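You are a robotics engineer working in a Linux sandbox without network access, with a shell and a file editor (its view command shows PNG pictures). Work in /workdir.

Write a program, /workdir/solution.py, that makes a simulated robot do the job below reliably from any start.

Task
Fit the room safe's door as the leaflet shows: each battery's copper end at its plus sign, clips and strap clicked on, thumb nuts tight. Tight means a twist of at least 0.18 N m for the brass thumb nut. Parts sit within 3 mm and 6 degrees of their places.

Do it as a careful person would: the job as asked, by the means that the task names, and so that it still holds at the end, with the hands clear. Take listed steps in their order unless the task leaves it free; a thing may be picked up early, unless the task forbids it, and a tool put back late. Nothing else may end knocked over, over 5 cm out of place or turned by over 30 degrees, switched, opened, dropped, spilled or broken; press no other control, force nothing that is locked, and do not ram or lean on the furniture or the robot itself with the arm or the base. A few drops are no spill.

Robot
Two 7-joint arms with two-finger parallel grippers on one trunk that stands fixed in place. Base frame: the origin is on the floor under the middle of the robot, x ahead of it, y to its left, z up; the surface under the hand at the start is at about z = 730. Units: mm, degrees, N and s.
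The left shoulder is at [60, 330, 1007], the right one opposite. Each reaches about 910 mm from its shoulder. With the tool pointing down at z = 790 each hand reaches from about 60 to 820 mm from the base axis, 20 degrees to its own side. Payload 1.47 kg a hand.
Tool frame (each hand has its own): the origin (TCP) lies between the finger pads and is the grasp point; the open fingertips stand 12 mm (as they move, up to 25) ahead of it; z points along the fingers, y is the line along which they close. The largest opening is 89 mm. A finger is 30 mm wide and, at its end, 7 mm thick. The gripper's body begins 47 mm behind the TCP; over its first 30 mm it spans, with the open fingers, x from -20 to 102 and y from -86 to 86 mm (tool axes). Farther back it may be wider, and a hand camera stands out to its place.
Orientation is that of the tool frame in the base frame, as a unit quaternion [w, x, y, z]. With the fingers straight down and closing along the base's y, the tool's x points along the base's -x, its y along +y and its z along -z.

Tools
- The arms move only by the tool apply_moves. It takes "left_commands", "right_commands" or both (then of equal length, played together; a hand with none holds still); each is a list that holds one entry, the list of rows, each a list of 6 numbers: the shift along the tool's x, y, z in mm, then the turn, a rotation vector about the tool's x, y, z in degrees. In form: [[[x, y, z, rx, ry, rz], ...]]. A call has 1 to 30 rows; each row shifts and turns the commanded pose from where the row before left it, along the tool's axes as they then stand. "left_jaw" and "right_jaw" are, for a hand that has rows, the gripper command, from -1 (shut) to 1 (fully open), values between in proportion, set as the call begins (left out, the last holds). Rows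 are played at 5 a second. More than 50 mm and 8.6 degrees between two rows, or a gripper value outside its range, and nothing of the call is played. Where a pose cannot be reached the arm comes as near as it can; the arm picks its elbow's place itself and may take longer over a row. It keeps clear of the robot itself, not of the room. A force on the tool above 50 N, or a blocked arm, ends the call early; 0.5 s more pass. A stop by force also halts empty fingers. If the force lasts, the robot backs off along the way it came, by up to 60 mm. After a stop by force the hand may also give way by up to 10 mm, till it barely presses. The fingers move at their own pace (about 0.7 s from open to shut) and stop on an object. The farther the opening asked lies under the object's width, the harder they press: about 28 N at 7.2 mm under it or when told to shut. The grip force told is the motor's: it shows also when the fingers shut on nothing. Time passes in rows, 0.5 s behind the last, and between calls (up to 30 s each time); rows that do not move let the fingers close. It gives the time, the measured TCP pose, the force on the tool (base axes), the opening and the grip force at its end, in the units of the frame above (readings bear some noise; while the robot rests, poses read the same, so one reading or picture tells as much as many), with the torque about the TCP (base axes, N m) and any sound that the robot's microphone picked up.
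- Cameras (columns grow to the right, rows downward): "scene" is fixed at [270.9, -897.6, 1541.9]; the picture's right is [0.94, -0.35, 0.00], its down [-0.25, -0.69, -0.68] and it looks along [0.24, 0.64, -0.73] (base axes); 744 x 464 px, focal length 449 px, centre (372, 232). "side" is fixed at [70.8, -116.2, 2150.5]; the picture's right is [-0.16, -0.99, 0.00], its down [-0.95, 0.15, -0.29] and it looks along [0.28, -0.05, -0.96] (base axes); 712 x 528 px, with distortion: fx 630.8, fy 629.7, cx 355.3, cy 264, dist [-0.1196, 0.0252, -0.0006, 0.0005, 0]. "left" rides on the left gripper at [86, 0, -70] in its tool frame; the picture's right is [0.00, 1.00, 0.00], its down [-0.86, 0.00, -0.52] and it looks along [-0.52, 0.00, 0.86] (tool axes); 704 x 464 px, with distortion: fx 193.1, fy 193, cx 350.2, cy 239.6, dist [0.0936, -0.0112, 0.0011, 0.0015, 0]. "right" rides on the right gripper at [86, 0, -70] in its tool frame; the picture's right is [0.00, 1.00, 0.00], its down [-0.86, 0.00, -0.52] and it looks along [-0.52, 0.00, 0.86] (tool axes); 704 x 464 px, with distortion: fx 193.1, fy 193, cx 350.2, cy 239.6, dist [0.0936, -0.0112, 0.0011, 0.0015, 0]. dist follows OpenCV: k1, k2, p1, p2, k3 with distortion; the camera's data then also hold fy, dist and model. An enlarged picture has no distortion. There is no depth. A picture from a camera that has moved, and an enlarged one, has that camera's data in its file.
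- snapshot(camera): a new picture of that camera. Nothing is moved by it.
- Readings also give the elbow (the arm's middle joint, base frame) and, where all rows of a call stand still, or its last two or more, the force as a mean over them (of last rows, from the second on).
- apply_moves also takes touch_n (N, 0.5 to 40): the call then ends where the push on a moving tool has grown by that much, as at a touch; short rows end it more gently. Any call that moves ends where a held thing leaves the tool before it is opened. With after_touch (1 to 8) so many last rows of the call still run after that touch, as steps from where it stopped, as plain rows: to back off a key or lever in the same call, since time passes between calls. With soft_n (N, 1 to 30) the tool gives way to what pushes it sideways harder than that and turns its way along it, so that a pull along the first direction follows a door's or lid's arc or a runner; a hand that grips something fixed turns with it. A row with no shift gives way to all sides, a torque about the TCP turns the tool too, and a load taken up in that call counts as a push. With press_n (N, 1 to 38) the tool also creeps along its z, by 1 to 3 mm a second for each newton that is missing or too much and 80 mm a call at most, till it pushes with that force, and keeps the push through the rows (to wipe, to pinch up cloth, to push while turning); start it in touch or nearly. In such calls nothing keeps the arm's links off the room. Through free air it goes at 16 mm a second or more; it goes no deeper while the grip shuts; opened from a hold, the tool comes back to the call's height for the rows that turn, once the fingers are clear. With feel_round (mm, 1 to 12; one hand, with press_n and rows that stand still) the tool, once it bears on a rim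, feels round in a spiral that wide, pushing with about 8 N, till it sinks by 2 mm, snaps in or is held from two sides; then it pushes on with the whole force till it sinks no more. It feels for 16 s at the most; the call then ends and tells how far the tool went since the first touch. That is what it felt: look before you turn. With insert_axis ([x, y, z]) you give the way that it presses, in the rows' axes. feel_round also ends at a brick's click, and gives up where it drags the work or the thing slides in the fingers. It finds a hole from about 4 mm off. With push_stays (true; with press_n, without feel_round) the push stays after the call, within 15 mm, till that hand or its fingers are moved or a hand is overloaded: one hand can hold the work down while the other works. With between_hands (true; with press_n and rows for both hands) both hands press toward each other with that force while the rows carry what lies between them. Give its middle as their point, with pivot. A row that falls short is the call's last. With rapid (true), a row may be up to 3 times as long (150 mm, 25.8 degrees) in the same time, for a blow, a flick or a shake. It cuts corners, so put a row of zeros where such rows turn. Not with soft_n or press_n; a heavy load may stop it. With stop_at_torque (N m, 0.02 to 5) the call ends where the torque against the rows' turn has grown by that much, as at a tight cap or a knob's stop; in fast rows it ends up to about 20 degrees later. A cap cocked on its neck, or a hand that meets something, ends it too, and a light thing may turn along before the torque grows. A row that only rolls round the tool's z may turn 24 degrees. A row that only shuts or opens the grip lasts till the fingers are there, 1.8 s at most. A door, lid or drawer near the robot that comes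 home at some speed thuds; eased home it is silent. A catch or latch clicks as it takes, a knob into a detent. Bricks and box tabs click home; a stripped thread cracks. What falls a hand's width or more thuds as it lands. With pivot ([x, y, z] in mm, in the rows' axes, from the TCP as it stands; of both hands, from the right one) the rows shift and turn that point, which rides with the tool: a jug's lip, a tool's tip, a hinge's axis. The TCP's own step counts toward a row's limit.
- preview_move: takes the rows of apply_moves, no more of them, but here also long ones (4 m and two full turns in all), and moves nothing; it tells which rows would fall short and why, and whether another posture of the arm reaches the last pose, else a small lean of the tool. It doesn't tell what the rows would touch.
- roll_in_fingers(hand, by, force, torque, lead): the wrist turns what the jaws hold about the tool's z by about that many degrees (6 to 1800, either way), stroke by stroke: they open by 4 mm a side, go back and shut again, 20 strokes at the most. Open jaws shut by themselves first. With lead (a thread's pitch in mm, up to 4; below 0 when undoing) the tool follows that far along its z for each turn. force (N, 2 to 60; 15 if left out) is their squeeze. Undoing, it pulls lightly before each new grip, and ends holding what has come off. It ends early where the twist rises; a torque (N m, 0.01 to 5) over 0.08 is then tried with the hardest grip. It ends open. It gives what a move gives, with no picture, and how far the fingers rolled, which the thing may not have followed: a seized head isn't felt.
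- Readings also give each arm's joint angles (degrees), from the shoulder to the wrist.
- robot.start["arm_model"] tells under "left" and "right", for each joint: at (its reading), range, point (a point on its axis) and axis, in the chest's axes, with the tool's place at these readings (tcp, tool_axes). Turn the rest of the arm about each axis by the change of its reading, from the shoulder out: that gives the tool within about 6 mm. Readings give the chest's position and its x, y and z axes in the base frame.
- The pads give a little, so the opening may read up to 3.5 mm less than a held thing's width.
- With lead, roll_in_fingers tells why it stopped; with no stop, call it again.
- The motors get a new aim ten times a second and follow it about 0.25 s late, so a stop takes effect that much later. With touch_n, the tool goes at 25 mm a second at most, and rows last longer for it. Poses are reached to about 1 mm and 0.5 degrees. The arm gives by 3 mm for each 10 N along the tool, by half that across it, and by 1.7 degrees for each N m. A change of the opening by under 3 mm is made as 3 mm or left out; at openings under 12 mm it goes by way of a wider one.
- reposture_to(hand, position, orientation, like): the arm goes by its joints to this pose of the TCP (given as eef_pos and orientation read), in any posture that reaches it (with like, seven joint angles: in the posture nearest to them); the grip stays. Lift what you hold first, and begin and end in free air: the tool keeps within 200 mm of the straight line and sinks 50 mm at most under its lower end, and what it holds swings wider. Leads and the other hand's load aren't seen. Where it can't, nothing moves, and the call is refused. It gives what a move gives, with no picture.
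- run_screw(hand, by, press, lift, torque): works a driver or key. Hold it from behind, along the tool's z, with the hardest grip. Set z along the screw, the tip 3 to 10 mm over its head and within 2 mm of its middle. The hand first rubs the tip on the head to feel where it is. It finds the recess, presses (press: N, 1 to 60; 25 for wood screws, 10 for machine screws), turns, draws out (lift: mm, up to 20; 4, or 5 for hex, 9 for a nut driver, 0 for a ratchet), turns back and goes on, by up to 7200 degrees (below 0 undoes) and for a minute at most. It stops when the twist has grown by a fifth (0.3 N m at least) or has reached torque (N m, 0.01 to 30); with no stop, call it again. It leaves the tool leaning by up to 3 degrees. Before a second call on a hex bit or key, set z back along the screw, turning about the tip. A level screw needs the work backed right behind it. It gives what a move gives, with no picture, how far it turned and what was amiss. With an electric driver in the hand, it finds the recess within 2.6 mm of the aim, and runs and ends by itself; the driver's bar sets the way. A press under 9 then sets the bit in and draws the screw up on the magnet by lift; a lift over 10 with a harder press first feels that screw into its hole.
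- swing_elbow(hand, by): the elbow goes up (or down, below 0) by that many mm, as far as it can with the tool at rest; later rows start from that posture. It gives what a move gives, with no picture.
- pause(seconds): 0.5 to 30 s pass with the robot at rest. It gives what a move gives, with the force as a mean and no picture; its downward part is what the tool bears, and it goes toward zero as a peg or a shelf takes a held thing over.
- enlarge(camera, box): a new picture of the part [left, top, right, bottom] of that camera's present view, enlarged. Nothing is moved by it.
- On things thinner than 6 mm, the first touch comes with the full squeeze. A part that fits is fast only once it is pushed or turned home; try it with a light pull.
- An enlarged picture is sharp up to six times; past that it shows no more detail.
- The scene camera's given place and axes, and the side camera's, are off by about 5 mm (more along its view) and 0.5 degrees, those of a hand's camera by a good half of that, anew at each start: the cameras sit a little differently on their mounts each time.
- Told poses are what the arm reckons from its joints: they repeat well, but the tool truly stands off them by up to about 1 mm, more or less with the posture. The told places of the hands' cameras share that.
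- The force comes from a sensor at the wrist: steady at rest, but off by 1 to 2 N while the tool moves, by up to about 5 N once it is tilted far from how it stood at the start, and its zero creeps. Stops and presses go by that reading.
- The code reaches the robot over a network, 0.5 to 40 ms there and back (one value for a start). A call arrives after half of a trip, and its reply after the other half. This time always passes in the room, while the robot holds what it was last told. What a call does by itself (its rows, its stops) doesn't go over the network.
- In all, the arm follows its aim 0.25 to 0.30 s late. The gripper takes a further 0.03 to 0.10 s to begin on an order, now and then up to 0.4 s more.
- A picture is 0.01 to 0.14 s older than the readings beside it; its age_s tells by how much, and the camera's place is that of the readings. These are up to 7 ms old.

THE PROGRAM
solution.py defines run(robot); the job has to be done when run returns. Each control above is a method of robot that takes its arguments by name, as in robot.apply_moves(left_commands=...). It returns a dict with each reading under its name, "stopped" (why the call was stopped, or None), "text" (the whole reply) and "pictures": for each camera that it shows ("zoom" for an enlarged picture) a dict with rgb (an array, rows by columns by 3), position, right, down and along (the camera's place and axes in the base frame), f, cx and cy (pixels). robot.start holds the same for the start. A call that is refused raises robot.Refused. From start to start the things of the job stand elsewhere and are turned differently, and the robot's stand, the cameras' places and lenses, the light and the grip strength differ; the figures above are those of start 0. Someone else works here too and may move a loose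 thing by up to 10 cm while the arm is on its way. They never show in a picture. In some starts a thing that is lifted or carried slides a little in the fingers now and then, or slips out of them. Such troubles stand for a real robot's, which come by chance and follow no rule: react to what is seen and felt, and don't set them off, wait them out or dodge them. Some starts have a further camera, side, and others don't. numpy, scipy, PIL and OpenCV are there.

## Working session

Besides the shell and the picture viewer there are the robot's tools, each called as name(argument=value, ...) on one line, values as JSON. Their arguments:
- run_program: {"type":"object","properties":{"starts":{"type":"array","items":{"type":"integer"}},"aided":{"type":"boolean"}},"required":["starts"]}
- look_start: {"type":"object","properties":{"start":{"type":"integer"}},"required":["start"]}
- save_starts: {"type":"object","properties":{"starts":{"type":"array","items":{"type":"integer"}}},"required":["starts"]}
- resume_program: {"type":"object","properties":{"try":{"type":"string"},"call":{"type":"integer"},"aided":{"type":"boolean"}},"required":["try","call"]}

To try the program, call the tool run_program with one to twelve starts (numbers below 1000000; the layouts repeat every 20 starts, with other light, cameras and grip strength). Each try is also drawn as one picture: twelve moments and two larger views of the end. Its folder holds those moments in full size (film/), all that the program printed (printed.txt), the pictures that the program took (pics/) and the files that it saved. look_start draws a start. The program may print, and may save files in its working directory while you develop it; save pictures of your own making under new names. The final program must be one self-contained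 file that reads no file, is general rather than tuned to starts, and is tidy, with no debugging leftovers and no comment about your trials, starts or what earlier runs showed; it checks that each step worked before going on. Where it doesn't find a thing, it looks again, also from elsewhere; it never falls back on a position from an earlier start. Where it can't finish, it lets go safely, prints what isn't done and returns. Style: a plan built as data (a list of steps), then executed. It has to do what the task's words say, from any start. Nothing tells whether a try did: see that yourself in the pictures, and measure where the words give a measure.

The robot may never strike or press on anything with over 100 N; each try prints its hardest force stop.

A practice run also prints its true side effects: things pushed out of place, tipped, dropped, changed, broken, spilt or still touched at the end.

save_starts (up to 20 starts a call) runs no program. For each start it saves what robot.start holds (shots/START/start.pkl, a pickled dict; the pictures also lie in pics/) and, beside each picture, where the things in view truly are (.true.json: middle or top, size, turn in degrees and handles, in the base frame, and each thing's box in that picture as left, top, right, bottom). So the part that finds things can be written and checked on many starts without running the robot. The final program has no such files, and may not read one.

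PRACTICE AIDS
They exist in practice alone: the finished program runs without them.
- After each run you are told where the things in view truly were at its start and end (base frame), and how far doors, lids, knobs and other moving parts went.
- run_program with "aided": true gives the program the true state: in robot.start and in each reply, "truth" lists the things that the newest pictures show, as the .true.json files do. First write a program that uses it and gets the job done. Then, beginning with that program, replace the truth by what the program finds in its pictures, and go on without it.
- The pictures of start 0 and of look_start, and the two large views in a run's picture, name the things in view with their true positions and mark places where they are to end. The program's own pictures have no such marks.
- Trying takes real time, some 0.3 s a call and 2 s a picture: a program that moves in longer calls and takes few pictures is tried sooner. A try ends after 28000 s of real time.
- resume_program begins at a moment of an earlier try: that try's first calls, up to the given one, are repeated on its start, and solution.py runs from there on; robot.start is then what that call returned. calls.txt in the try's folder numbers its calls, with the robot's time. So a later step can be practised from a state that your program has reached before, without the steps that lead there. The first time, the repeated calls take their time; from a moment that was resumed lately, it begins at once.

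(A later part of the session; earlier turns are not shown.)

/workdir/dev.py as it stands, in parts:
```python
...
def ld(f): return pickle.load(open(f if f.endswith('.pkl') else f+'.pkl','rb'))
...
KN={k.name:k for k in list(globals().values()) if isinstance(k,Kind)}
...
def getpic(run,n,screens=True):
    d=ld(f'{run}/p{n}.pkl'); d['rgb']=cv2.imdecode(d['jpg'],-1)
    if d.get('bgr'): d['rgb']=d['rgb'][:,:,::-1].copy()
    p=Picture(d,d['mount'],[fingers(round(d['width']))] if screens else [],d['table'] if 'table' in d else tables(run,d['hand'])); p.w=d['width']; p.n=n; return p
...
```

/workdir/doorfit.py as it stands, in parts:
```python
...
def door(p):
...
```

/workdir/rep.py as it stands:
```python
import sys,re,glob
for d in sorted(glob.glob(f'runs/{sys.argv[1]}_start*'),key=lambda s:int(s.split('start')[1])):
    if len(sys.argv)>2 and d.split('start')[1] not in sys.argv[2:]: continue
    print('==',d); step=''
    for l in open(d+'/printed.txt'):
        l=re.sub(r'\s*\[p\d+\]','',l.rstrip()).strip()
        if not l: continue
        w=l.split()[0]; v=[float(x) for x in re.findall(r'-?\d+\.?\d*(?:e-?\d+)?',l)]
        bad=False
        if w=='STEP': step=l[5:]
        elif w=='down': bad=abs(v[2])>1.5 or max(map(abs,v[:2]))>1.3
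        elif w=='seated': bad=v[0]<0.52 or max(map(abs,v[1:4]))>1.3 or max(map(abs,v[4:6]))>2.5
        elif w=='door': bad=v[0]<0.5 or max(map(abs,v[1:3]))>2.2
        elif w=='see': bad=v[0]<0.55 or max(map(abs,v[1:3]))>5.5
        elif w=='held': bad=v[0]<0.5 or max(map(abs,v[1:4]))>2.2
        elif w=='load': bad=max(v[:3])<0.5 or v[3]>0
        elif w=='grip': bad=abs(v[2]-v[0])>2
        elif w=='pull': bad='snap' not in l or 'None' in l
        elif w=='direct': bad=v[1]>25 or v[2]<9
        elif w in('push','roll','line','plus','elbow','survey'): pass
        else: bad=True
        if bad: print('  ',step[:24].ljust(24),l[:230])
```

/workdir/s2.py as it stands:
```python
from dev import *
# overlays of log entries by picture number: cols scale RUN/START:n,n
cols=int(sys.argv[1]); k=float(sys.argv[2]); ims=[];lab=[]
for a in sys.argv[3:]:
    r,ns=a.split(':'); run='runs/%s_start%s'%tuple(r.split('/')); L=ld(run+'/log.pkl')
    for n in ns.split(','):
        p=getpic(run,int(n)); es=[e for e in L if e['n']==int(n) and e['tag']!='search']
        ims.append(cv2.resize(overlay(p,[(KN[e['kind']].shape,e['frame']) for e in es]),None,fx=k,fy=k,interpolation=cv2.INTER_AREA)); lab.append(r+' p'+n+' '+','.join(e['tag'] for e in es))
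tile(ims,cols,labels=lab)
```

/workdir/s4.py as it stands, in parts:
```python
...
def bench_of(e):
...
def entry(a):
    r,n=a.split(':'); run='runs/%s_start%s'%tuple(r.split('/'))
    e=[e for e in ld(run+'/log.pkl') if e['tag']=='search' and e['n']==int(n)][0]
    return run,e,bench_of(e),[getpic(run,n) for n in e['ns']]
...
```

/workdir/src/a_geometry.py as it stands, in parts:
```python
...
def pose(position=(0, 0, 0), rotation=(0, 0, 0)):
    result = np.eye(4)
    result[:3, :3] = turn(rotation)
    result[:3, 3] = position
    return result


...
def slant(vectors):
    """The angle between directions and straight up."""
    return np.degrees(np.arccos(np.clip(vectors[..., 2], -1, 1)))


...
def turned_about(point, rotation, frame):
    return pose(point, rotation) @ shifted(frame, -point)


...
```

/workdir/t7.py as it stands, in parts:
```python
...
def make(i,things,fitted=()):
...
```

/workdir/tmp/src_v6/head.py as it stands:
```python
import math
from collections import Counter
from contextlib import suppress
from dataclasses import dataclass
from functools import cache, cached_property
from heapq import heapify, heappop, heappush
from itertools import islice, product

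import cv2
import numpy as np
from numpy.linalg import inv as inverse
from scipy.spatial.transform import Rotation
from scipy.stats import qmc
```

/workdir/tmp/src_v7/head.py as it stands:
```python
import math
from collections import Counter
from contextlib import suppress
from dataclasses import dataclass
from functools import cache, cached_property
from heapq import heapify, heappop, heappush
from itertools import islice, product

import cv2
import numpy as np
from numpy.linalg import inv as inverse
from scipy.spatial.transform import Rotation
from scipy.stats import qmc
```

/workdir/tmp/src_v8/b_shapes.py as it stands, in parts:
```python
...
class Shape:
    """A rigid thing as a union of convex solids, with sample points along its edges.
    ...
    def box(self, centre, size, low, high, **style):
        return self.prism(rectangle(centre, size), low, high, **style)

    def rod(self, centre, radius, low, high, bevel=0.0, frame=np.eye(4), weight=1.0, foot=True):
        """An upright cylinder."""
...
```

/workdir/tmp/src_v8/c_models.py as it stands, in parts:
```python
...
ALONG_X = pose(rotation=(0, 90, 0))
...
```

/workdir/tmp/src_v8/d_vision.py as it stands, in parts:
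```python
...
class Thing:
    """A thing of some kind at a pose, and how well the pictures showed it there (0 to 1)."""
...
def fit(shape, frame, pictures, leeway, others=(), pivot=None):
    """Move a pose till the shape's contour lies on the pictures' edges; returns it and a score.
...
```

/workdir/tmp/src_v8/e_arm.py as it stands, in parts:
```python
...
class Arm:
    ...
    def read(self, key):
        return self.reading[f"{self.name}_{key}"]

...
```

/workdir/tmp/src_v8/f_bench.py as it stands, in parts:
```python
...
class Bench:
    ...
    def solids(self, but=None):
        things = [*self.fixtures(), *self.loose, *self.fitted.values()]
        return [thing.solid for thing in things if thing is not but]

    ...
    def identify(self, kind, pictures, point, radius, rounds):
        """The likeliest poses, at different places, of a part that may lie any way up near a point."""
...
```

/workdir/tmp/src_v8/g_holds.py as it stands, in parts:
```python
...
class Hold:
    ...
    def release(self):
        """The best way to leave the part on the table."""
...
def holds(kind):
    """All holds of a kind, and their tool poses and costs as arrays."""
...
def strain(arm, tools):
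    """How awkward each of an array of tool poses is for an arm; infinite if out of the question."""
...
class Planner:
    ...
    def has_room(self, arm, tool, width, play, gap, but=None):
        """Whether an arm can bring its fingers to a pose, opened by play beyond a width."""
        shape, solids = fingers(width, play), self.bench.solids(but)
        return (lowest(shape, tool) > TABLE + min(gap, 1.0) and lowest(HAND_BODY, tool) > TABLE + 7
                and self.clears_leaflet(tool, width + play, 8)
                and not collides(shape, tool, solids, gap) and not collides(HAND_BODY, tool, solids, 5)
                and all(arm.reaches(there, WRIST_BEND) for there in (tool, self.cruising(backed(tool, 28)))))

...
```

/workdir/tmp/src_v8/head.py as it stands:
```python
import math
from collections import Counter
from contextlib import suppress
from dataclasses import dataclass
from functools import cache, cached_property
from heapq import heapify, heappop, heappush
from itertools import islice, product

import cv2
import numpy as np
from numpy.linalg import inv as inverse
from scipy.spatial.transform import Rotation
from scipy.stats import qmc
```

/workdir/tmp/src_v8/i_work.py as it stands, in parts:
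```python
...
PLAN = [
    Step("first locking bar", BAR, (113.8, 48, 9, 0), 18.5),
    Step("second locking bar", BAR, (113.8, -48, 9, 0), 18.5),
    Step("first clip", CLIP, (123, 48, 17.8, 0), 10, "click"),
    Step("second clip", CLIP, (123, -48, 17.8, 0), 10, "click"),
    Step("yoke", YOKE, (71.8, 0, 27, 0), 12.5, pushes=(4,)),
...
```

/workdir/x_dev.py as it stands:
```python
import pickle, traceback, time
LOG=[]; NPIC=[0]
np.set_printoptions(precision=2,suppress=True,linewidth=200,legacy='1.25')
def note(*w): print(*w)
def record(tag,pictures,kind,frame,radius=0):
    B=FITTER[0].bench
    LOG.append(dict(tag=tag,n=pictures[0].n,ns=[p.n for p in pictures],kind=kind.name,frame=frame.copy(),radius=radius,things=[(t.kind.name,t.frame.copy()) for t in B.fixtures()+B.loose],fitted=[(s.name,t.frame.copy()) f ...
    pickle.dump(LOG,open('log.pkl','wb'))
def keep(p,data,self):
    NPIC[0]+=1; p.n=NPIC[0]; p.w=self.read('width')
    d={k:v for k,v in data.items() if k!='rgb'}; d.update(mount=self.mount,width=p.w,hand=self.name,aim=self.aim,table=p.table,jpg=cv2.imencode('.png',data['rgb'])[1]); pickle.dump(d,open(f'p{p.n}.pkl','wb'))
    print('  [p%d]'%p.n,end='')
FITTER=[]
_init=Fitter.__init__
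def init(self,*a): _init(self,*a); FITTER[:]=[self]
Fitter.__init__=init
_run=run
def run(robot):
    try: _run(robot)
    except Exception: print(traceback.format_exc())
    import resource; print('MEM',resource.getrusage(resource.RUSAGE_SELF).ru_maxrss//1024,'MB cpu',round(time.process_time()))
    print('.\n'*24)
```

```bash
cd /workdir; python - <<'E'
s=open('x_dev.py').read()
s=s.replace("def note(*w): print(*w)","""import builtins
def print(*w,end='\\n'):
    with open('notes.txt','a') as f: builtins.print(*w,end=end,file=f)
    if len(w)==1 and isinstance(w[0],str) and w[0].startswith(('Not done','The safe','Traceback')): builtins.print(*w)
def note(*w): print(*w)""").replace("    print('.\\n'*24)","")
open('x_dev.py','w').write(s)
s=open('rep.py').read()
s=s.replace("import sys,re,glob","import sys,re,glob,os").replace("open(d+'/printed.txt')","open(d+('/notes.txt' if os.path.exists(d+'/notes.txt') else '/printed.txt'))")
open('rep.py','w').write(s)
E
python rep.py 022 65 68 | grep -v ' door ' | sed 's/array//g' | cut -c1-190 | head -120
```

```text
== runs/022_start65
   second locking bar 82.3  load 0.43 0.46 0.47 0 [0. 0. 0.] [-0.  0.  0.] 17.9
   second clip 127.8        second clip: the right arm didn't get there (stopped in row 12 (right hand): the held thing left the tool; the commanded pose is now the measured one)
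   second clip 138.5        identify clip [(0.76, ([ 448., -341.,  745.]), 180), (0.68, ([ 447., -338.,  741.]), 180), (0.66, ([ 447., -344.,  749.]), 162)]
   second clip 138.5        identify clip [(0.79, ([ 448., -339.,  743.]), 179), (0.52, ([ 447., -339.,  744.]), 170), (0.46, ([ 449., -339.,  741.]), 0)]
   second clip 138.5        second clip: there is no way to take the clip
   second clip 164.6        identify clip [(0.89, ([ 448., -338.,  747.]), 180), (0.78, ([ 447., -338.,  741.]), 177), (0.74, ([ 449., -342.,  747.]), 179)]
   second clip 164.6        identify clip [(0.84, ([ 448., -338.,  743.]), 179), (0.52, ([ 449., -339.,  751.]), 180), (0.48, ([ 447., -338.,  745.]), 169)]
   second clip 164.6        second clip: there is no way to take the clip
   second clip 213.5        identify clip [(0.93, ([ 447., -338.,  741.]), 180), (0.7, ([ 447., -339.,  744.]), 174), (0.64, ([ 448., -341.,  745.]), 180)]
   second clip 213.5        identify clip [(0.73, ([ 447., -339.,  743.]), 180), (0.5, ([ 447., -338.,  747.]), 179), (0.44, ([ 448., -341.,  741.]), 1)]
   second clip 213.5        second clip: there is no way to take the clip
   second clip 295.5        identify clip [(0.91, ([ 449., -341.,  746.]), 180), (0.89, ([ 447., -338.,  742.]), 179), (0.67, ([ 448., -339.,  744.]), 175)]
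   second clip 295.5        identify clip [(0.74, ([ 446., -338.,  742.]), 179), (0.54, ([ 449., -335.,  746.]), 178), (0.44, ([ 447., -337.,  746.]), 161)]
   second clip 295.5        second clip: there is no way to take the clip
   second clip 346.8        identify clip [(0.8, ([ 447., -338.,  741.]), 180), (0.67, ([ 448., -339.,  744.]), 175), (0.63, ([ 448., -341.,  745.]), 180)]
   second clip 346.8        identify clip [(0.75, ([ 447., -338.,  742.]), 180), (0.59, ([ 447., -339.,  744.]), 172), (0.51, ([ 446., -338.,  745.]), 171)]
   second clip 346.8        second clip: there is no way to take the clip
   second clip 397.3        identify clip [(0.78, ([ 447., -338.,  741.]), 178), (0.67, ([ 449., -341.,  746.]), 179), (0.65, ([ 448., -339.,  743.]), 175)]
   second clip 397.3        unwind [-104.7, -97.3, 77.4, 133.8, 86.3, 104.5, 1.9] [184.1, -61.0, 981.0] [462.5, -365.0, 822.2]
   second clip 397.3        identify clip [(0.93, ([ 447., -338.,  742.]), 180), (0.49, ([ 449., -335.,  748.]), 178), (0.49, ([ 447., -338.,  742.]), 87)]
   second clip 397.3        second clip: there is no way to take the clip
   second clip 484.8        identify clip [(0.91, ([ 447., -338.,  741.]), 180), (0.75, ([ 447., -339.,  745.]), 165), (0.72, ([ 448., -341.,  745.]), 178)]
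   second clip 484.8        identify clip [(0.84, ([ 447., -338.,  742.]), 180), (0.56, ([ 447., -338.,  743.]), 173), (0.49, ([ 448., -335.,  748.]), 180)]
   second clip 484.8        second clip: there is no way to take the clip
   second clip 531.0        identify clip [(0.76, ([ 449., -341.,  744.]), 178), (0.6, ([ 450., -345.,  749.]), 180), (0.59, ([ 448., -339.,  747.]), 176)]
   second clip 531.0        identify clip [(0.76, ([ 447., -338.,  743.]), 180), (0.49, ([ 447., -338.,  743.]), 89), (0.47, ([ 447., -338.,  745.]), 166)]
   second clip 531.0        second clip: there is no way to take the clip
   second clip 531.0        Not done: second clip, yoke, key barrel, motor, small gear, large gear, circuit board, battery 1, battery 2, battery 3, battery 4, battery strap, gear bridge, fir
   second clip 531.0        MEM 252 MB cpu 341
   second clip 531.0        .
   second clip 531.0        .
   second clip 531.0        .
   second clip 531.0        .
   second clip 531.0        .
   second clip 531.0        .
   second clip 531.0        .
   second clip 531.0        .
   second clip 531.0        .
   second clip 531.0        .
   second clip 531.0        .
   second clip 531.0        .
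   second clip 531.0        .
   second clip 531.0        .
   second clip 531.0        .
   second clip 531.0        .
   second clip 531.0        .
   second clip 531.0        .
   second clip 531.0        .
   second clip 531.0        .
   second clip 531.0        .
   second clip 531.0        .
   second clip 531.0        .
   second clip 531.0        .
== runs/022_start68
   first locking bar 8.9    first locking bar: the right arm didn't get there (stopped in row 4 (right hand): the held thing left the tool; the commanded pose is now the measured one)
   first locking bar 70.5   identify locking bar [(0.7, ([ 321., -775.,  740.]), 90), (0.69, ([ 332., -767.,  740.]), 90), (0.68, ([ 326., -771.,  746.]), 0)]
   first locking bar 70.5   identify locking bar [(0.72, ([ 322., -775.,  739.]), 90), (0.68, ([ 332., -768.,  739.]), 90), (0.67, ([ 327., -772.,  746.]), 0)]
   first locking bar 70.5   ferry right 18 105 5 461.4 [ 327.99 -768.97  739.78] 92.0 pick 15.0 put 13.0
   first locking bar 70.5   identify locking bar [(0.71, ([ 316., -778.,  740.]), 90), (0.66, ([ 320., -774.,  746.]), 0), (0.66, ([ 325., -770.,  740.]), 90)]
   first locking bar 70.5   identify locking bar [(0.72, ([ 317., -779.,  739.]), 90), (0.69, ([ 326., -770.,  739.]), 90), (0.68, ([ 321., -775.,  746.]), 0)]
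   first locking bar 70.5   ferry right 18 90 14 135.4 [ 322.39 -773.48  752.55] 32.0 pick 50.0 put 58.0
   first locking bar 70.5   unwind [-72.8, 42.8, 30.9, 55.9, 159.5, -85.7, -167.7] [154.0, -543.9, 1191.0] [317.8, -762.4, 992.0]
   first locking bar 70.5   identify locking bar [(0.61, ([ 282., -765.,  739.]), 90), (0.59, ([ 288., -766.,  745.]), 0), (0.59, ([ 294., -767.,  739.]), 90)]
   first locking bar 70.5   identify locking bar [(0.73, ([ 283., -765.,  739.]), 90), (0.71, ([ 296., -767.,  739.]), 90), (0.68, ([ 289., -766.,  746.]), 0)]
   first locking bar 70.5   ferry right 18 90 14 129.5 [ 331.37 -766.17  753.86] 35.0 pick 40.0 put 55.0
   first locking bar 70.5   see locking bar 0.53 [ 0.85 -0.19 -0.27] [ 0.01  0.52 -0.  ]
   first locking bar 70.5   identify locking bar [(0.59, ([ 333., -747.,  739.]), 90), (0.56, ([ 332., -748.,  738.]), 90), (0.55, ([ 332., -753.,  745.]), 0)]
   first locking bar 70.5   identify locking bar [(0.7, ([ 333., -747.,  739.]), 90), (0.65, ([ 332., -759.,  739.]), 90), (0.65, ([ 333., -752.,  744.]), 0)]
   first locking bar 70.5   ferry right 18 90 14 122.9 [ 331.37 -746.17  753.86] 35.0 pick 40.0 put 55.0
   first locking bar 70.5   identify locking bar [(0.53, ([ 331., -725.,  740.]), 90), (0.51, ([ 330., -737.,  739.]), 90), (0.5, ([ 330., -731.,  745.]), 0)]
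   first locking bar 70.5   identify locking bar [(0.72, ([ 332., -723.,  739.]), 90), (0.66, ([ 331., -729.,  745.]), 0), (0.64, ([ 330., -736.,  740.]), 90)]
   first locking bar 70.5   ferry right 18 90 14 129.9 [ 331.37 -726.17  753.86] 35.0 pick 40.0 put 55.0
   first locking bar 70.5   first locking bar: the locking bar won't come to lie so that it can be fitted
   first locking bar 402.6  identify locking bar [(0.64, ([ 332., -712.,  747.]), 0), (0.54, ([ 332., -713.,  745.]), 0), (0.52, ([ 334., -706.,  741.]), 90)]
   first locking bar 402.6  identify locking bar [(0.75, ([ 333., -712.,  745.]), 0), (0.68, ([ 334., -706.,  739.]), 90), (0.64, ([ 332., -718.,  739.]), 90)]
   second locking bar 477.1 second locking bar: the right arm didn't get there (stopped in row 6 (right hand): the held thing left the tool; the commanded pose is now the measured one)
   second locking bar 486.6 identify locking bar [(0.63, ([ 273., -543.,  739.]), 90), (0.59, ([ 285., -540.,  739.]), 90), (0.59, ([ 279., -541.,  745.]), 0)]
   second locking bar 486.6 identify locking bar [(0.61, ([ 274., -544.,  739.]), 90), (0.59, ([ 285., -541.,  740.]), 90), (0.59, ([ 279., -542.,  746.]), 0)]
   second locking bar 486.6 ferry right 18 105 5 474.2 [ 287.99 -548.97  739.78] 92.0 pick 15.0 put 13.0
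   second locking bar 486.6 identify locking bar [(0.74, ([ 276., -559.,  740.]), 90), (0.69, ([ 280., -554.,  746.]), 0), (0.68, ([ 285., -550.,  740.]), 90)]
   second locking bar 486.6 identify locking bar [(0.71, ([ 277., -559.,  739.]), 90), (0.67, ([ 286., -550.,  740.]), 90), (0.66, ([ 281., -555.,  746.]), 0)]
   second locking bar 486.6 ferry right 18 105 5 474.7 [ 287.99 -548.97  739.78] 92.0 pick 15.0 put 13.0
   second locking bar 486.6 identify locking bar [(0.73, ([ 276., -559.,  740.]), 90), (0.68, ([ 281., -555.,  746.]), 0), (0.63, ([ 285., -550.,  741.]), 90)]
   second locking bar 486.6 identify locking bar [(0.72, ([ 277., -559.,  739.]), 90), (0.67, ([ 285., -550.,  739.]), 90), (0.66, ([ 281., -555.,  746.]), 0)]
   second locking bar 486.6 ferry right 18 105 5 481.7 [ 287.99 -548.97  739.78] 92.0 pick 15.0 put 13.0
   second locking bar 486.6 identify locking bar [(0.73, ([ 276., -560.,  740.]), 90), (0.67, ([ 280., -555.,  746.]), 0), (0.67, ([ 284., -551.,  740.]), 90)]
   second locking bar 486.6 identify locking bar [(0.71, ([ 277., -560.,  739.]), 90), (0.66, ([ 286., -551.,  740.]), 90), (0.66, ([ 281., -556.,  746.]), 0)]
   second locking bar 486.6 ferry right 18 105 5 500.7 [ 287.99 -548.97  739.78] 92.0 pick 15.0 put 13.0
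   second locking bar 486.6 identify locking bar [(0.73, ([ 276., -559.,  740.]), 90), (0.68, ([ 280., -555.,  746.]), 0), (0.67, ([ 284., -550.,  740.]), 90)]
   second locking bar 486.6 identify locking bar [(0.72, ([ 277., -560.,  739.]), 90), (0.67, ([ 285., -551.,  739.]), 90), (0.67, ([ 281., -555.,  746.]), 0)]
   second locking bar 486.6 ferry right 18 105 5 537.7 [ 287.99 -548.97  739.78] 92.0 pick 15.0 put 13.0
   second locking bar 486.6 second locking bar: the locking bar won't come to lie so that it can be fitted
   second locking bar 844.6 identify locking bar [(0.73, ([ 276., -560.,  740.]), 90), (0.68, ([ 280., -555.,  746.]), 0), (0.67, ([ 284., -551.,  740.]), 90)]
   second locking bar 844.6 identify locking bar [(0.72, ([ 277., -560.,  739.]), 90), (0.67, ([ 285., -551.,  739.]), 90), (0.66, ([ 281., -556.,  746.]), 0)]
   second locking bar 844.6 second locking bar: there is no way to take the locking bar
   second locking bar 868.8 second locking bar: the right arm didn't get there (stopped in row 6 (right hand): the held thing left the tool; the commanded pose is now the measured one)
   second locking bar 941.1 identify locking bar [(0.66, ([ 284., -500.,  740.]), 90), (0.63, ([ 292., -491.,  742.]), 90), (0.56, ([ 283., -499.,  742.]), 79)]
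   second locking bar 941.1 identify locking bar [(0.74, ([ 285., -500.,  739.]), 90), (0.71, ([ 293., -491.,  740.]), 90), (0.7, ([ 289., -495.,  746.]), 0)]
   second locking bar 941.1 ferry right 18 105 5 598.7 [ 267.99 -508.97  739.78] 92.0 pick 15.0 put 13.0
   second locking bar 941.1 identify locking bar [(0.6, ([ 256., -519.,  740.]), 90), (0.58, ([ 257., -518.,  738.]), 90), (0.57, ([ 265., -510.,  739.]), 90)]
   second locking bar 941.1 identify locking bar [(0.65, ([ 257., -519.,  740.]), 90), (0.64, ([ 266., -511.,  740.]), 90), (0.63, ([ 261., -515.,  746.]), 0)]
   second locking bar 941.1 ferry right 18 105 5 689.7 [ 267.99 -528.97  739.78] 92.0 pick 15.0 put 13.0
   second locking bar 941.1 identify locking bar [(0.7, ([ 256., -539.,  740.]), 90), (0.66, ([ 260., -535.,  746.]), 0), (0.65, ([ 264., -530.,  740.]), 90)]
   second locking bar 941.1 identify locking bar [(0.74, ([ 257., -539.,  739.]), 90), (0.69, ([ 265., -530.,  740.]), 90), (0.68, ([ 261., -535.,  746.]), 0)]
   second locking bar 941.1 ferry right 18 105 5 816.7 [ 267.99 -528.97  739.78] 92.0 pick 15.0 put 13.0
   second locking bar 941.1 identify locking bar [(0.71, ([ 256., -540.,  740.]), 90), (0.65, ([ 260., -535.,  746.]), 0), (0.65, ([ 264., -531.,  740.]), 90)]
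   second locking bar 941.1 identify locking bar [(0.74, ([ 257., -540.,  739.]), 90), (0.69, ([ 265., -531.,  740.]), 90), (0.68, ([ 261., -535.,  746.]), 0)]
   second locking bar 941.1 ferry right 18 105 5 985.7 [ 267.99 -528.97  739.78] 92.0 pick 15.0 put 13.0
   second locking bar 941.1 identify locking bar [(0.72, ([ 256., -539.,  740.]), 90), (0.69, ([ 260., -535.,  746.]), 0), (0.67, ([ 265., -530.,  740.]), 90)]
   second locking bar 941.1 identify locking bar [(0.73, ([ 257., -539.,  740.]), 90), (0.69, ([ 265., -531.,  740.]), 90), (0.68, ([ 261., -535.,  746.]), 0)]
   second locking bar 941.1 ferry right 18 105 5 1202.7 [ 267.99 -528.97  739.78] 92.0 pick 15.0 put 13.0
   second locking bar 941.1 second locking bar: the locking bar won't come to lie so that it can be fitted
   second locking bar 1296. identify locking bar [(0.7, ([ 256., -539.,  740.]), 90), (0.66, ([ 261., -534.,  746.]), 0), (0.65, ([ 265., -530.,  740.]), 90)]
   second locking bar 1296. identify locking bar [(0.73, ([ 257., -539.,  739.]), 90), (0.68, ([ 266., -530.,  739.]), 90), (0.68, ([ 261., -535.,  745.]), 0)]
   second locking bar 1296. ferry right 18 105 5 1473.7 [ 267.99 -528.97  739.78] 92.0 pick 15.0 put 13.0
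   second locking bar 1296. identify locking bar [(0.71, ([ 256., -539.,  740.]), 90), (0.7, ([ 254., -536.,  738.]), 90), (0.66, ([ 260., -535.,  746.]), 0)]
   second locking bar 1296. identify locking bar [(0.74, ([ 257., -539.,  739.]), 90), (0.68, ([ 266., -530.,  740.]), 90), (0.68, ([ 261., -535.,  746.]), 0)]
   second locking bar 1296. ferry right 18 105 5 1804.7 [ 267.99 -528.97  739.78] 92.0 pick 15.0 put 13.0
   second locking bar 1296. identify locking bar [(0.72, ([ 256., -539.,  740.]), 90), (0.68, ([ 260., -534.,  746.]), 0), (0.67, ([ 265., -530.,  739.]), 90)]
```

```bash
cd /workdir; python rep.py 022 68 | grep -v ' door \| \.$' | sed 's/array//g' | cut -c1-190 | tail -n +73 | head -40; grep -n "STEP first clip" -B32 runs/022_start68/printed.txt | head -42 | cut -c1-170
```

```text
   second locking bar 1296. identify locking bar [(0.74, ([ 257., -539.,  740.]), 90), (0.68, ([ 266., -531.,  740.]), 90), (0.67, ([ 261., -535.,  746.]), 0)]
   second locking bar 1296. ferry right 18 105 5 3217.7 [ 267.99 -528.97  739.78] 92.0 pick 15.0 put 13.0
   second locking bar 1296. second locking bar: the locking bar won't come to lie so that it can be fitted
   second locking bar 1648. down [ 0.33 -0.21  8.55] [0.3, -0.8, -2.4]
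   second locking bar 1648. again0 [ 1.23 -0.01  5.35] [2.1, -0.3, -2.0]
   second locking bar 1648. again1 [-0.94 -0.34  6.55] [0.2, -0.5, -2.2]
   second locking bar 1648. again1 [ 1.16 -0.54 -0.35] [-0.4, -1.0, 5.8]
   second clip 1734.2       load 0.61 0.89 0.9 1 [ 0.04  0.01 -1.24] [ 0.    0.03 -0.04] 33.5
   yoke 1759.6              yoke: the right arm didn't get there (stopped in row 6 (right hand): the held thing left the tool; the commanded pose is now the measured one)
   yoke 1766.9              identify yoke [(0.82, ([ 418., -551.,  739.]), 0), (0.5, ([ 421., -552.,  738.]), 180), (0.38, ([ 417., -552.,  738.]), 12)]
   yoke 1766.9              identify yoke [(0.75, ([ 419., -551.,  739.]), 0), (0.34, ([ 418., -552.,  726.]), 180), (0.3, ([ 418., -550.,  737.]), 9)]
   yoke 1766.9              load 0.1 0.78 0.8 1 [ 0.14 -0.02 -1.87] [-0.01 -0.01  0.  ] 40.0
   motor 1863.5             load 0.31 0.78 0.79 1 [-0.03  0.08 -3.18] [-0.   -0.02  0.25] 24.0
   battery 2 1950.7         down [ 1.54 -0.16  5.06] [-0.1, -0.6, 0.4]
   battery 2 1950.7         again0 [-0.96 -0.06  0.06] [1.2, -0.4, -0.2]
   battery strap 2007.8     down [-0.12 -0.02  6.08] [-0.3, 0.3, 0.0]
   battery strap 2007.8     again0 [0.18 0.58 0.08] [-1.2, 0.1, 1.4]
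   gear bridge 2033.0       gear bridge: the right arm didn't get there (stopped in row 6 (right hand): the held thing left the tool; the commanded pose is now the measured one)
   gear bridge 2041.8       identify gear bridge [(0.78, ([ 491., -704.,  740.]), 0), (0.52, ([ 495., -699.,  738.]), 180), (0.49, ([ 498., -700.,  738.]), 180)]
   gear bridge 2041.8       identify gear bridge [(0.67, ([ 492., -705.,  739.]), 0), (0.34, ([ 492., -705.,  728.]), 180), (0.31, ([ 492., -707.,  739.]), 113)]
   gear bridge 2041.8       down [ 0.78 -0.7   3.38] [-0.1, -0.8, -1.8]
   gear bridge 2041.8       seated 0.64 [-0.6  -0.14  1.38] [-0.13  0.41 -0.53]
   gear bridge 2041.8       seated 0.46 [-0.36  0.01 -0.05] [-0.21 -0.1  -0.04]
   gear bridge 2041.8       seated 0.49 [-0.46 -0.09  0.08] [ 0.15 -0.35  0.11]
   gear bridge 2041.8       seated 0.64 [-0.3  -1.78  1.15] [0.47 1.04 0.61]
   gear bridge 2041.8       seated 0.48 [0.29 1.98 0.52] [-0.51 -0.81 -0.17]
   second thumb nut 2279.1  seated 0.73 [ 1.53 -0.12 -0.12] [ 0.2   0.16 -0.11]
   second thumb nut 2279.1  seated 0.46 [-0.32  0.01 -0.14] [-0.13 -0.07 -0.25]
   second thumb nut 2279.1  seated 0.49 [-0.45 -0.09  0.08] [ 0.11 -0.32  0.09]
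   second thumb nut 2279.1  seated 0.62 [-0.19 -1.74  0.95] [0.46 1.11 0.64]
   second thumb nut 2279.1  seated 0.49 [1.87 1.78 0.46] [-0.49  0.43  0.14]
   second thumb nut 2279.1  seated 0.42 [ 1.49 -1.94  0.55] [0.51 1.34 0.29]
   second thumb nut 2279.1  seated 0.81 [-1.35  0.38  2.1 ] [-0.09 -2.07  1.15]
   second thumb nut 2279.1  MEM 268 MB cpu 1138
185-  [p191]  held 0.7 moved [ 0.6   0.09 -0.25] [-0.14  0.23 -0.16]
186-  [p192]  load 0.67 0.68 0.75 0 [ 0. -0. -0.] [ 0.  0. -0.] 18.0
187-  [p193]  [p194]  identify locking bar [(0.7, array([ 257., -540.,  740.]), 90), (0.66, array([ 261., -535.,  746.]), 0), (0.65, array([ 265., -531.,  740.]), 90)]
188-  [p195]  [p196]  [p197]  identify locking bar [(0.74, array([ 257., -539.,  740.]), 90), (0.68, array([ 266., -531.,  740.]), 90), (0.67, array([ 261., -535.,  746.]
189- ferry right 18 105 5 3217.7 [ 267.99 -528.97  739.78] 92.0 pick 15.0 put 13.0
190-  [p198]  see locking bar 0.67 [-0.66  0.04  0.27] [-0.    0.11 -0.01]
191-  grip 18 5 18.0 24.2 [-0.5, -1.3, 0.0] [-22.0, -4.3, -17.7, 163.0, -37.2, 27.6, 39.7]
192-  [p199]  held 0.71 moved [ 0.62  0.35 -0.14] [ 0.85  0.15 -0.27]
193-  [p200]  load 0.68 0.69 0.74 0 [ 0.  0. -0.] [-0.  0. -0.] 18.0
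194-second locking bar: the locking bar won't come to lie so that it can be fitted
195-STEP second locking bar 1648.9
196-  [p201]  [p202]  [p203]  [p204]  [p205]  [p206]survey [('door', array([ 388., -337.]), 0.7), ('leaflet', array([ 713., -263.]), 0.81), ('battery rack', array([469., 
197- direct right 18 0 14 8.9 [ 515.17 -352.5   738.91] 0.0 pick 0.0 put 0.0
198-  [p207]  see locking bar 0.71 [0.4  2.07 0.03] [-0.01  0.   -0.07]
199-  grip 18 14 18.0 25.6 [-0.1, -0.8, 0.0] [-29.1, -10.5, -19.5, 170.2, -10.4, 20.0, 6.3]
200-  [p208]  held 0.63 moved [ 0.05 -0.46  0.08] [0.02 0.01 0.55]
201-  [p209]  load 0.56 0.57 0.67 0 [0. 0. 0.] [ 0. -0.  0.] 18.0
202-  door 0.78 [ 0.88  0.11 -0.46] [-0.04  0.07 -0.  ] 729.48
203-  line 30.03
204-  [p210]  load 0.52 0.52 0.58 0 [-0. -0.  0.] [-0. -0. -0.] 18.0
205-  door 0.79 [-0.16  0.13 -0.04] [-0.02  0.1   0.04] 729.35
206-  line 0.43
207-  down [ 0.33 -0.21  8.55] [0.3, -0.8, -2.4] 
208-  again0 [ 1.23 -0.01  5.35] [2.1, -0.3, -2.0] 
209-  again1 [-0.94 -0.34  6.55] [0.2, -0.5, -2.2] 
210-  again1 [ 1.16 -0.54 -0.35] [-0.4, -1.0, 5.8] 
211-  [p211]  door 0.76 [0.24 0.11 0.13] [ 0.    0.05 -0.02] 729.32
212-  seated 0.54 [ 0.59 -0.22  0.43] [-0.25  0.6  -0.25]
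213-  [p212]  [p213]  door 0.83 [0.48 0.12 0.18] [-0.01  0.07  0.04] 729.4
214-  seated 0.65 [-0.39  0.09  0.36] [ 0.24  0.02 -0.47]
215-  door 0.84 [ 0.01 -0.    0.12] [-0.01  0.07  0.  ] 729.41
216-  seated 0.72 [-0.09 -0.37 -0.69] [-0.3  -0.73 -0.12]
217:STEP first clip 1709.9
```

```bash
cd /workdir; python s2.py 3 0.7 022/68:195,196,197,207,209,211
```

```text
(no output)
```

View /workdir/tmp/m.png

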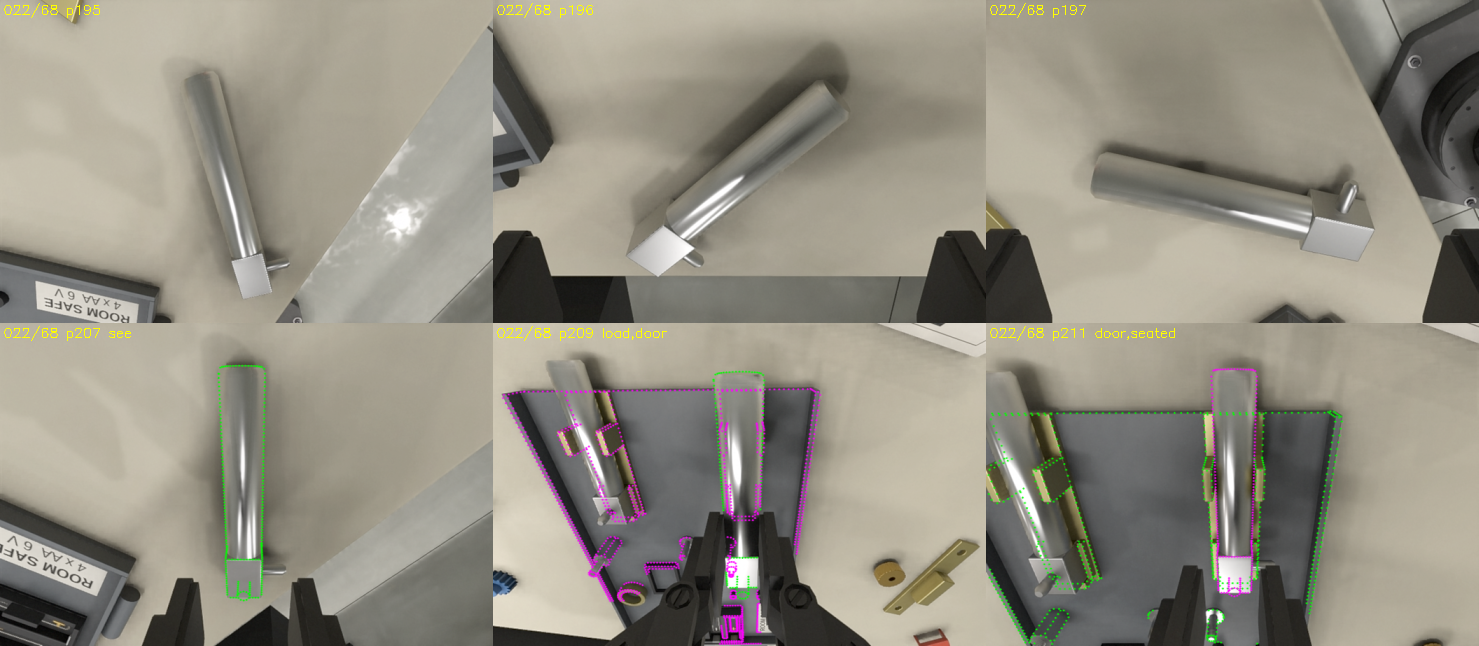

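```bash
cd /workdir
sed -n 1,36p t7.py | cut -c1-220; cat x_tumble.py
```

```text
from dev import *
import time
class R: pass
def make(i,things,fitted=()):
    r=R(); r.start=ld(f'shots/{i%20}/start.pkl'); f=Fitter(r,PLAN); B=f.bench
    for n,F in things:
        t=Thing(KN[n],F)
        if n=='door': B.door=t
        elif n=='leaflet': B.leaflet=t
        else:
            if n=='battery rack': B.rack=t
            else: B.loose.append(t)
            B.ground=cv2.convexHull(np.vstack([B.ground,footprint(t)]))
    for n,F in fitted:
        s=[s for s in PLAN if s.name==n][0]; B.fitted[s]=Thing(s.kind,F)
    f.plus={33:0,11:180,-11:0,-33:180}; return f
def shuffle(f,seed):
    r=np.random.default_rng(seed); B=f.bench; f.plus={k:180*int(r.integers(2)) for k in f.plus}
    for t in B.loose:
        if t.frame[2,3]>733: continue
        for _ in range(200):
            F=flat(*(t.frame[:2,3]+r.uniform(-70,70,2)),730,r.uniform(0,360))
            if not collides(t.kind.rough,F,B.solids(t),10) and max(a.chain.slack(hand_pose(F[:3,3]+UP*30,0)) for a in f.arms)>-30 and F[0,3]>230: t.frame=F; break
if __name__=='__main__':
  Bs=ld('tmp/benches.pkl')
  for i in map(int,sys.argv[1:]) if sys.argv[1:] else range(20):
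    f=make(i,Bs[i%20]); B=f.bench
    if i>=100: shuffle(f,i)
    P=f.planner; out=[]; t0=time.time()
    for a in f.arms: a.aim=a.berth
    def goto(a,T):
        try: w=P.route(a,T); a.aim=T; return '' if len(w)<=3 else '~'
        except Trouble: a.aim=T; return '!ROUTE'
    def do(m):
        r=goto(m.arm,P.cruising(backed(m.part.frame@m.hold.tool,28))); m.arm.aim=m.part.frame@m.hold.tool; m.arm.load=Thing(m.part.kind,inverse(m.hold.tool))
        r+=goto(m.arm,m.goal@m.hold.tool); m.arm.load=None; m.part.frame=m.goal
JOBS=[
 [('first locking bar',90),('first clip',160),('motor',90),('battery strap',90)],
 [('gear bridge',0),('first thumb nut',130),('second thumb nut',150)],
 [('first locking bar',90),('second locking bar',0),('yoke',150),('small gear',120),('large gear',120)],
 [('first locking bar',0),('first clip',90),('key barrel',130),('circuit board',125),('battery strap',150)],
]
def tumble(f,part,tilt):
    P=f.planner; kind=part.kind; lean=slant(-holds(kind)[1][:,:3,2])
    def check(move):
        h=move.hold; axis=unit(righting(-h.tool[:3,2])) if h.lean>1 else h.tool[:3,1]
        if abs(axis@h.tool[:3,1])<0.9: return math.inf
        if kind in (BAR,MOTOR) and abs(axis[0])<0.9 or kind in (YOKE,BRIDGE) and tilt<120 and abs(axis[1])<0.9: axis=np.array([1.,0,0]) if kind in (BAR,MOTOR) else np.array([0,1.,0])
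        if kind is STRAP and tilt<120: axis=np.array([0,1.,0])
        best=None
        for t in (range(tilt-12,tilt-20,-10) if kind in (BAR,MOTOR,STRAP) and tilt<120 else range(tilt,tilt-50,-10)):
            frame=kind.resting(pose(rotation=axis*t)); T=frame@h.tool
            drop=max(0,1.5-lowest(fingers(h.width,10),T),9-lowest(HAND_BODY,T)); up=kind.topples(*frame[2,:3].round(2))
            if slant(-T[:3,2])<79 and drop<75 and slant(up)>tilt-25:
                c=drop+slant(-T[:3,2])
                if not best or c<best[0]: best=c,Release(raised(frame,drop),up,0)
        if not best: return math.inf
        move.fake=Hold(kind,h.tool,h.width,0,False); move.fake.release=best[1]; return best[0]
    def place(move):
        for move.goal,_ in P.places(move.arm,part,move.fake): return 0
        return math.inf
    m=P.cheapest(part,part.frame,lambda a:0*lean,[check,place])
    if not m: return print('NO TUMBLE')
    print('TUMBLE',kind.name,m.arm.name,m.hold.width,round(m.hold.lean),'tilt',slant(m.goal[:3,2]).round(),'drop',round(lowest(kind.rough,m.goal)-TABLE))
    f.ferry(m)
_find=Lookout.find
def find(self,kind,point):
    part=_find(self,kind,point); print('FOUND',kind.name,round(part.score,2),part.middle,'tilt',round(part.tilt)); return part
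Lookout.find=find
_co=Fitter.carry_out; TODO={}
def co(self,step):
    if not self.door_known: self.find_door()
    t=TODO.pop(step.name,0)
    if t:
        parts=[p for p in self.bench.loose if p.kind is step.kind]
        if parts: tumble(self,min(parts,key=lambda p:abs(p.middle[1]+250)),t); self.planner.tried.clear()
    return _co(self,step)
Fitter.carry_out=co
_work=Fitter.work
def work(self):
    k=JOBSEL.get(round(self.arms[0].read('eef_pos')[0]+self.arms[1].read('eef_pos')[1]),int(self.arms[0].lens['f']*100))%len(JOBS)
    print('JOB',k); TODO.update(JOBS[k]); self.plan=[s for s in PLAN if s.name in TODO]; given=[]
    while True:
        left=_work(self)
        if not left: return given
        print('GIVE UP',left[0].name); given.append(left[0]); self.withdraw(); self.plan.remove(left[0]); self.last_seen=None; self.planner.tried.clear()
Fitter.work=work
KEYS=[284,279,254,227,268,-211,130,-293,203,322,86,-308,408,223,114,291,28,134,313,218]
JOBSEL={k+d:i for i,k in enumerate(KEYS) for d in (0,)}
```

```bash
cd /workdir; cat > t25.py <<'E'
from t7 import *
from s4 import entry
def state(a,stepname):
    run,e,B,P=entry(a); kind=KN[e['kind']]; C=ld('tmp/found.pkl') if os.path.exists('tmp/found.pkl') else {}
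    if a not in C:
        C[a]=B.identify(kind,P,e['frame'][:3,3],e['radius'],3)[0].frame; pickle.dump(C,open('tmp/found.pkl','wb'))
    i=int(a.split('/')[1].split(':')[0]); L=ld(run+'/log.pkl')
    f=make(i,e['things'],e['fitted']); f.bench.ground=make(i,L[0]['things']).bench.ground
    for arm in f.arms: arm.aim=arm.berth
    part=Thing(kind,C[a]); f.bench.loose.append(part)
    return f,part,[s for s in PLAN if s.name==stepname][0]
def desc(m): return ('direct' if m.to_seat else 'ferry',m.arm.name,m.hold.width,round(m.hold.lean),m.play,round(m.cost,1),m.goal[:3,3].round(),'tilt',slant(m.goal[:3,2]).round(),'ends',None if m.to_seat else slant(m.hold.release.up).round(),'pick',slant(-(m.part.frame@m.hold.tool)[:3,2]).round(),'put',slant(-(m.goal@m.hold.tool)[:3,2]).round())
if __name__=='__main__':
    f,part,step=state('022/65:78','second clip'); P=f.planner
    print(inverse(f.bench.door.frame)@part.frame)
    H,T,Cs=holds(part.kind)
    for arm in f.arms:
        st=strain(arm,part.frame@T)
        for h,c in zip(H,st):
            if np.isfinite(c) and h.possible and P.has_room(arm,part.frame@h.tool,h.width,5,.7,part): print(arm.name,h.width,round(h.lean),h.cost,round(c),round(h.release.cost,1),slant(h.release.up).round(),slant(h.release.frame[:3,2]).round())
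E
OMP_NUM_THREADS=1 python t25.py | awk 'NR<6 || NR%6==0' | head -50
```

```text
  identify clip [(0.76, array([ 447., -338.,  743.]), 180), (0.49, array([ 447., -338.,  743.]), 89), (0.47, array([ 447., -338.,  745.]), 166)]
[[  0.5    0.86   0.   -59.13]
 [  0.86  -0.5    0.    10.76]
 [  0.     0.    -1.    21.01]
 [  0.     0.     0.     1.  ]]
```

```bash
cd /workdir; cat > t26.py <<'E'
from dev import *
from s4 import bench_of
from multiprocessing import Pool
def barw(w):
    shape = Shape(1.5).box((-41.6, 0), (24.8, 18), 0, 18, bevel=1)
    shape.rod((-42, 0), 2.92, 18, 30.3, bevel=0.7, foot=False, weight=w)
    shape.rod((0, 0), 8.95, -29.2, 53.6, bevel=1.5, frame=pose((0, 0, 9)) @ ALONG_X, foot=False)
    return shape
SH={w:barw(w) for w in (1,3,6)}
PIN=Shape(1).rod((-42, 0), 2.92, 18, 30.3, bevel=0.7, foot=False)
def one(run):
    out=[]
    try: L=ld(run+'/log.pkl')
    except Exception: return out
    n=Counter()
    for e in L:
        if e['kind']=='locking bar' and e['tag'] in('see','seated'):
            n[e['tag']]+=1
            if n[e['tag']]>2 and '68' not in run: continue
            B=bench_of(e); p=getpic(run,e['n']); o=[s for s in B.solids() if np.abs(s[1]-e['frame'])[:3,3].max()>8]; r=[]
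            for w in SH:
                r.append([fit(SH[w],e['frame']@turned_about(np.array([0,0,9.]),(a,0,0),np.eye(4)),[p],(1,1,1,.3,.3,1),o)[1] for a in (0,90,-90)])
            pin=[]
            for a in (0,90,-90):
                F=e['frame']@turned_about(np.array([0,0,9.]),(a,0,0),np.eye(4))
                body=Shape(1.5).box((-41.6, 0), (24.8, 18), 0, 17,weight=0)
                pin.append(fit(PIN,F,[p],(1,1,1,.3,.3,1),o+[(body,F)])[1])
            out.append((run[5:],e['n'],e['tag'],round(slant(e['frame'][:3,2])),np.array(r),np.array(pin)))
    return out
with Pool(2) as pool: R=sum(pool.map(one,sorted(glob.glob('runs/02*_start*'))),[])
pickle.dump(R,open('tmp/t26.pkl','wb'))
G=[r for r in R if r[4][0,0]>.35 and not('68' in r[0] and r[1]>=207)]
print(len(G))
for tag in ('see','seated'):
  for k in range(3): print(tag,k,'own',np.percentile([r[4][k,0] for r in G if r[2]==tag],[0,10,50]),'ratio',np.percentile([r[4][k,1:].max()/r[4][k,0] for r in G if r[2]==tag],[50,90,100]))
  print('pin own',np.percentile([r[5][0] for r in G if r[2]==tag],[0,5,10,50]),'other',np.percentile([r[5][1:].max() for r in G if r[2]==tag],[50,90,100]))
for r in R:
    if '68' in r[0] and (r[1]>=198 and r[1]<230 or r[1]>300) or r[5][1:].max()>r[5][0] and r[4][0,0]>.35: print(r[:4],r[4].ravel(),r[5])
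E
OMP_NUM_THREADS=1 python t26.py | head -50
```

```text
108
see 0 own [0.47 0.57 0.69] ratio [0.95 1.07 1.08]
see 1 own [0.47 0.58 0.64] ratio [0.86 1.2  1.23]
see 2 own [0.45 0.55 0.62] ratio [0.74 1.31 1.43]
pin own [0.08 0.41 0.46 0.58] other [0.01 0.07 0.44]
seated 0 own [0.51 0.56 0.65] ratio [0.93 0.99 1.06]
seated 1 own [0.48 0.54 0.65] ratio [0.83 0.97 1.13]
seated 2 own [0.45 0.54 0.64] ratio [0.7  0.92 1.14]
pin own [0.35 0.41 0.44 0.69] other [0.   0.02 0.17]
('022_start68', 119, 'see', 0) [0.71 0.76 0.73 0.57 0.69 0.62 0.45 0.64 0.5 ] [0.08 0.44 0.  ]
('022_start68', 198, 'see', 90) [0.68 0.72 0.64 0.61 0.72 0.51 0.57 0.72 0.39] [0.49 0.   0.  ]
('022_start68', 207, 'see', 0) [0.71 0.78 0.73 0.58 0.72 0.62 0.45 0.67 0.5 ] [0.06 0.54 0.01]
('022_start68', 211, 'seated', 1) [0.54 0.61 0.58 0.43 0.58 0.53 0.34 0.55 0.47] [0.1 0.  0. ]
('022_start68', 213, 'seated', 0) [0.65 0.57 0.58 0.68 0.47 0.49 0.71 0.38 0.39] [0.85 0.15 0.  ]
('022_start68', 213, 'seated', 1) [0.72 0.78 0.76 0.55 0.69 0.61 0.41 0.59 0.47] [0.   0.32 0.  ]
('022_start68', 301, 'seated', 0) [0.63 0.65 0.6  0.6  0.65 0.52 0.59 0.65 0.43] [0.61 0.   0.01]
('022_start68', 301, 'seated', 0) [0.71 0.76 0.83 0.56 0.67 0.83 0.45 0.58 0.83] [0.4  0.29 0.  ]
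('022_start68', 313, 'seated', 1) [0.62 0.62 0.57 0.63 0.62 0.48 0.66 0.62 0.39] [0.67 0.   0.  ]
('022_start68', 313, 'seated', 0) [0.73 0.75 0.82 0.64 0.66 0.82 0.56 0.58 0.82] [0.39 0.36 0.  ]
```

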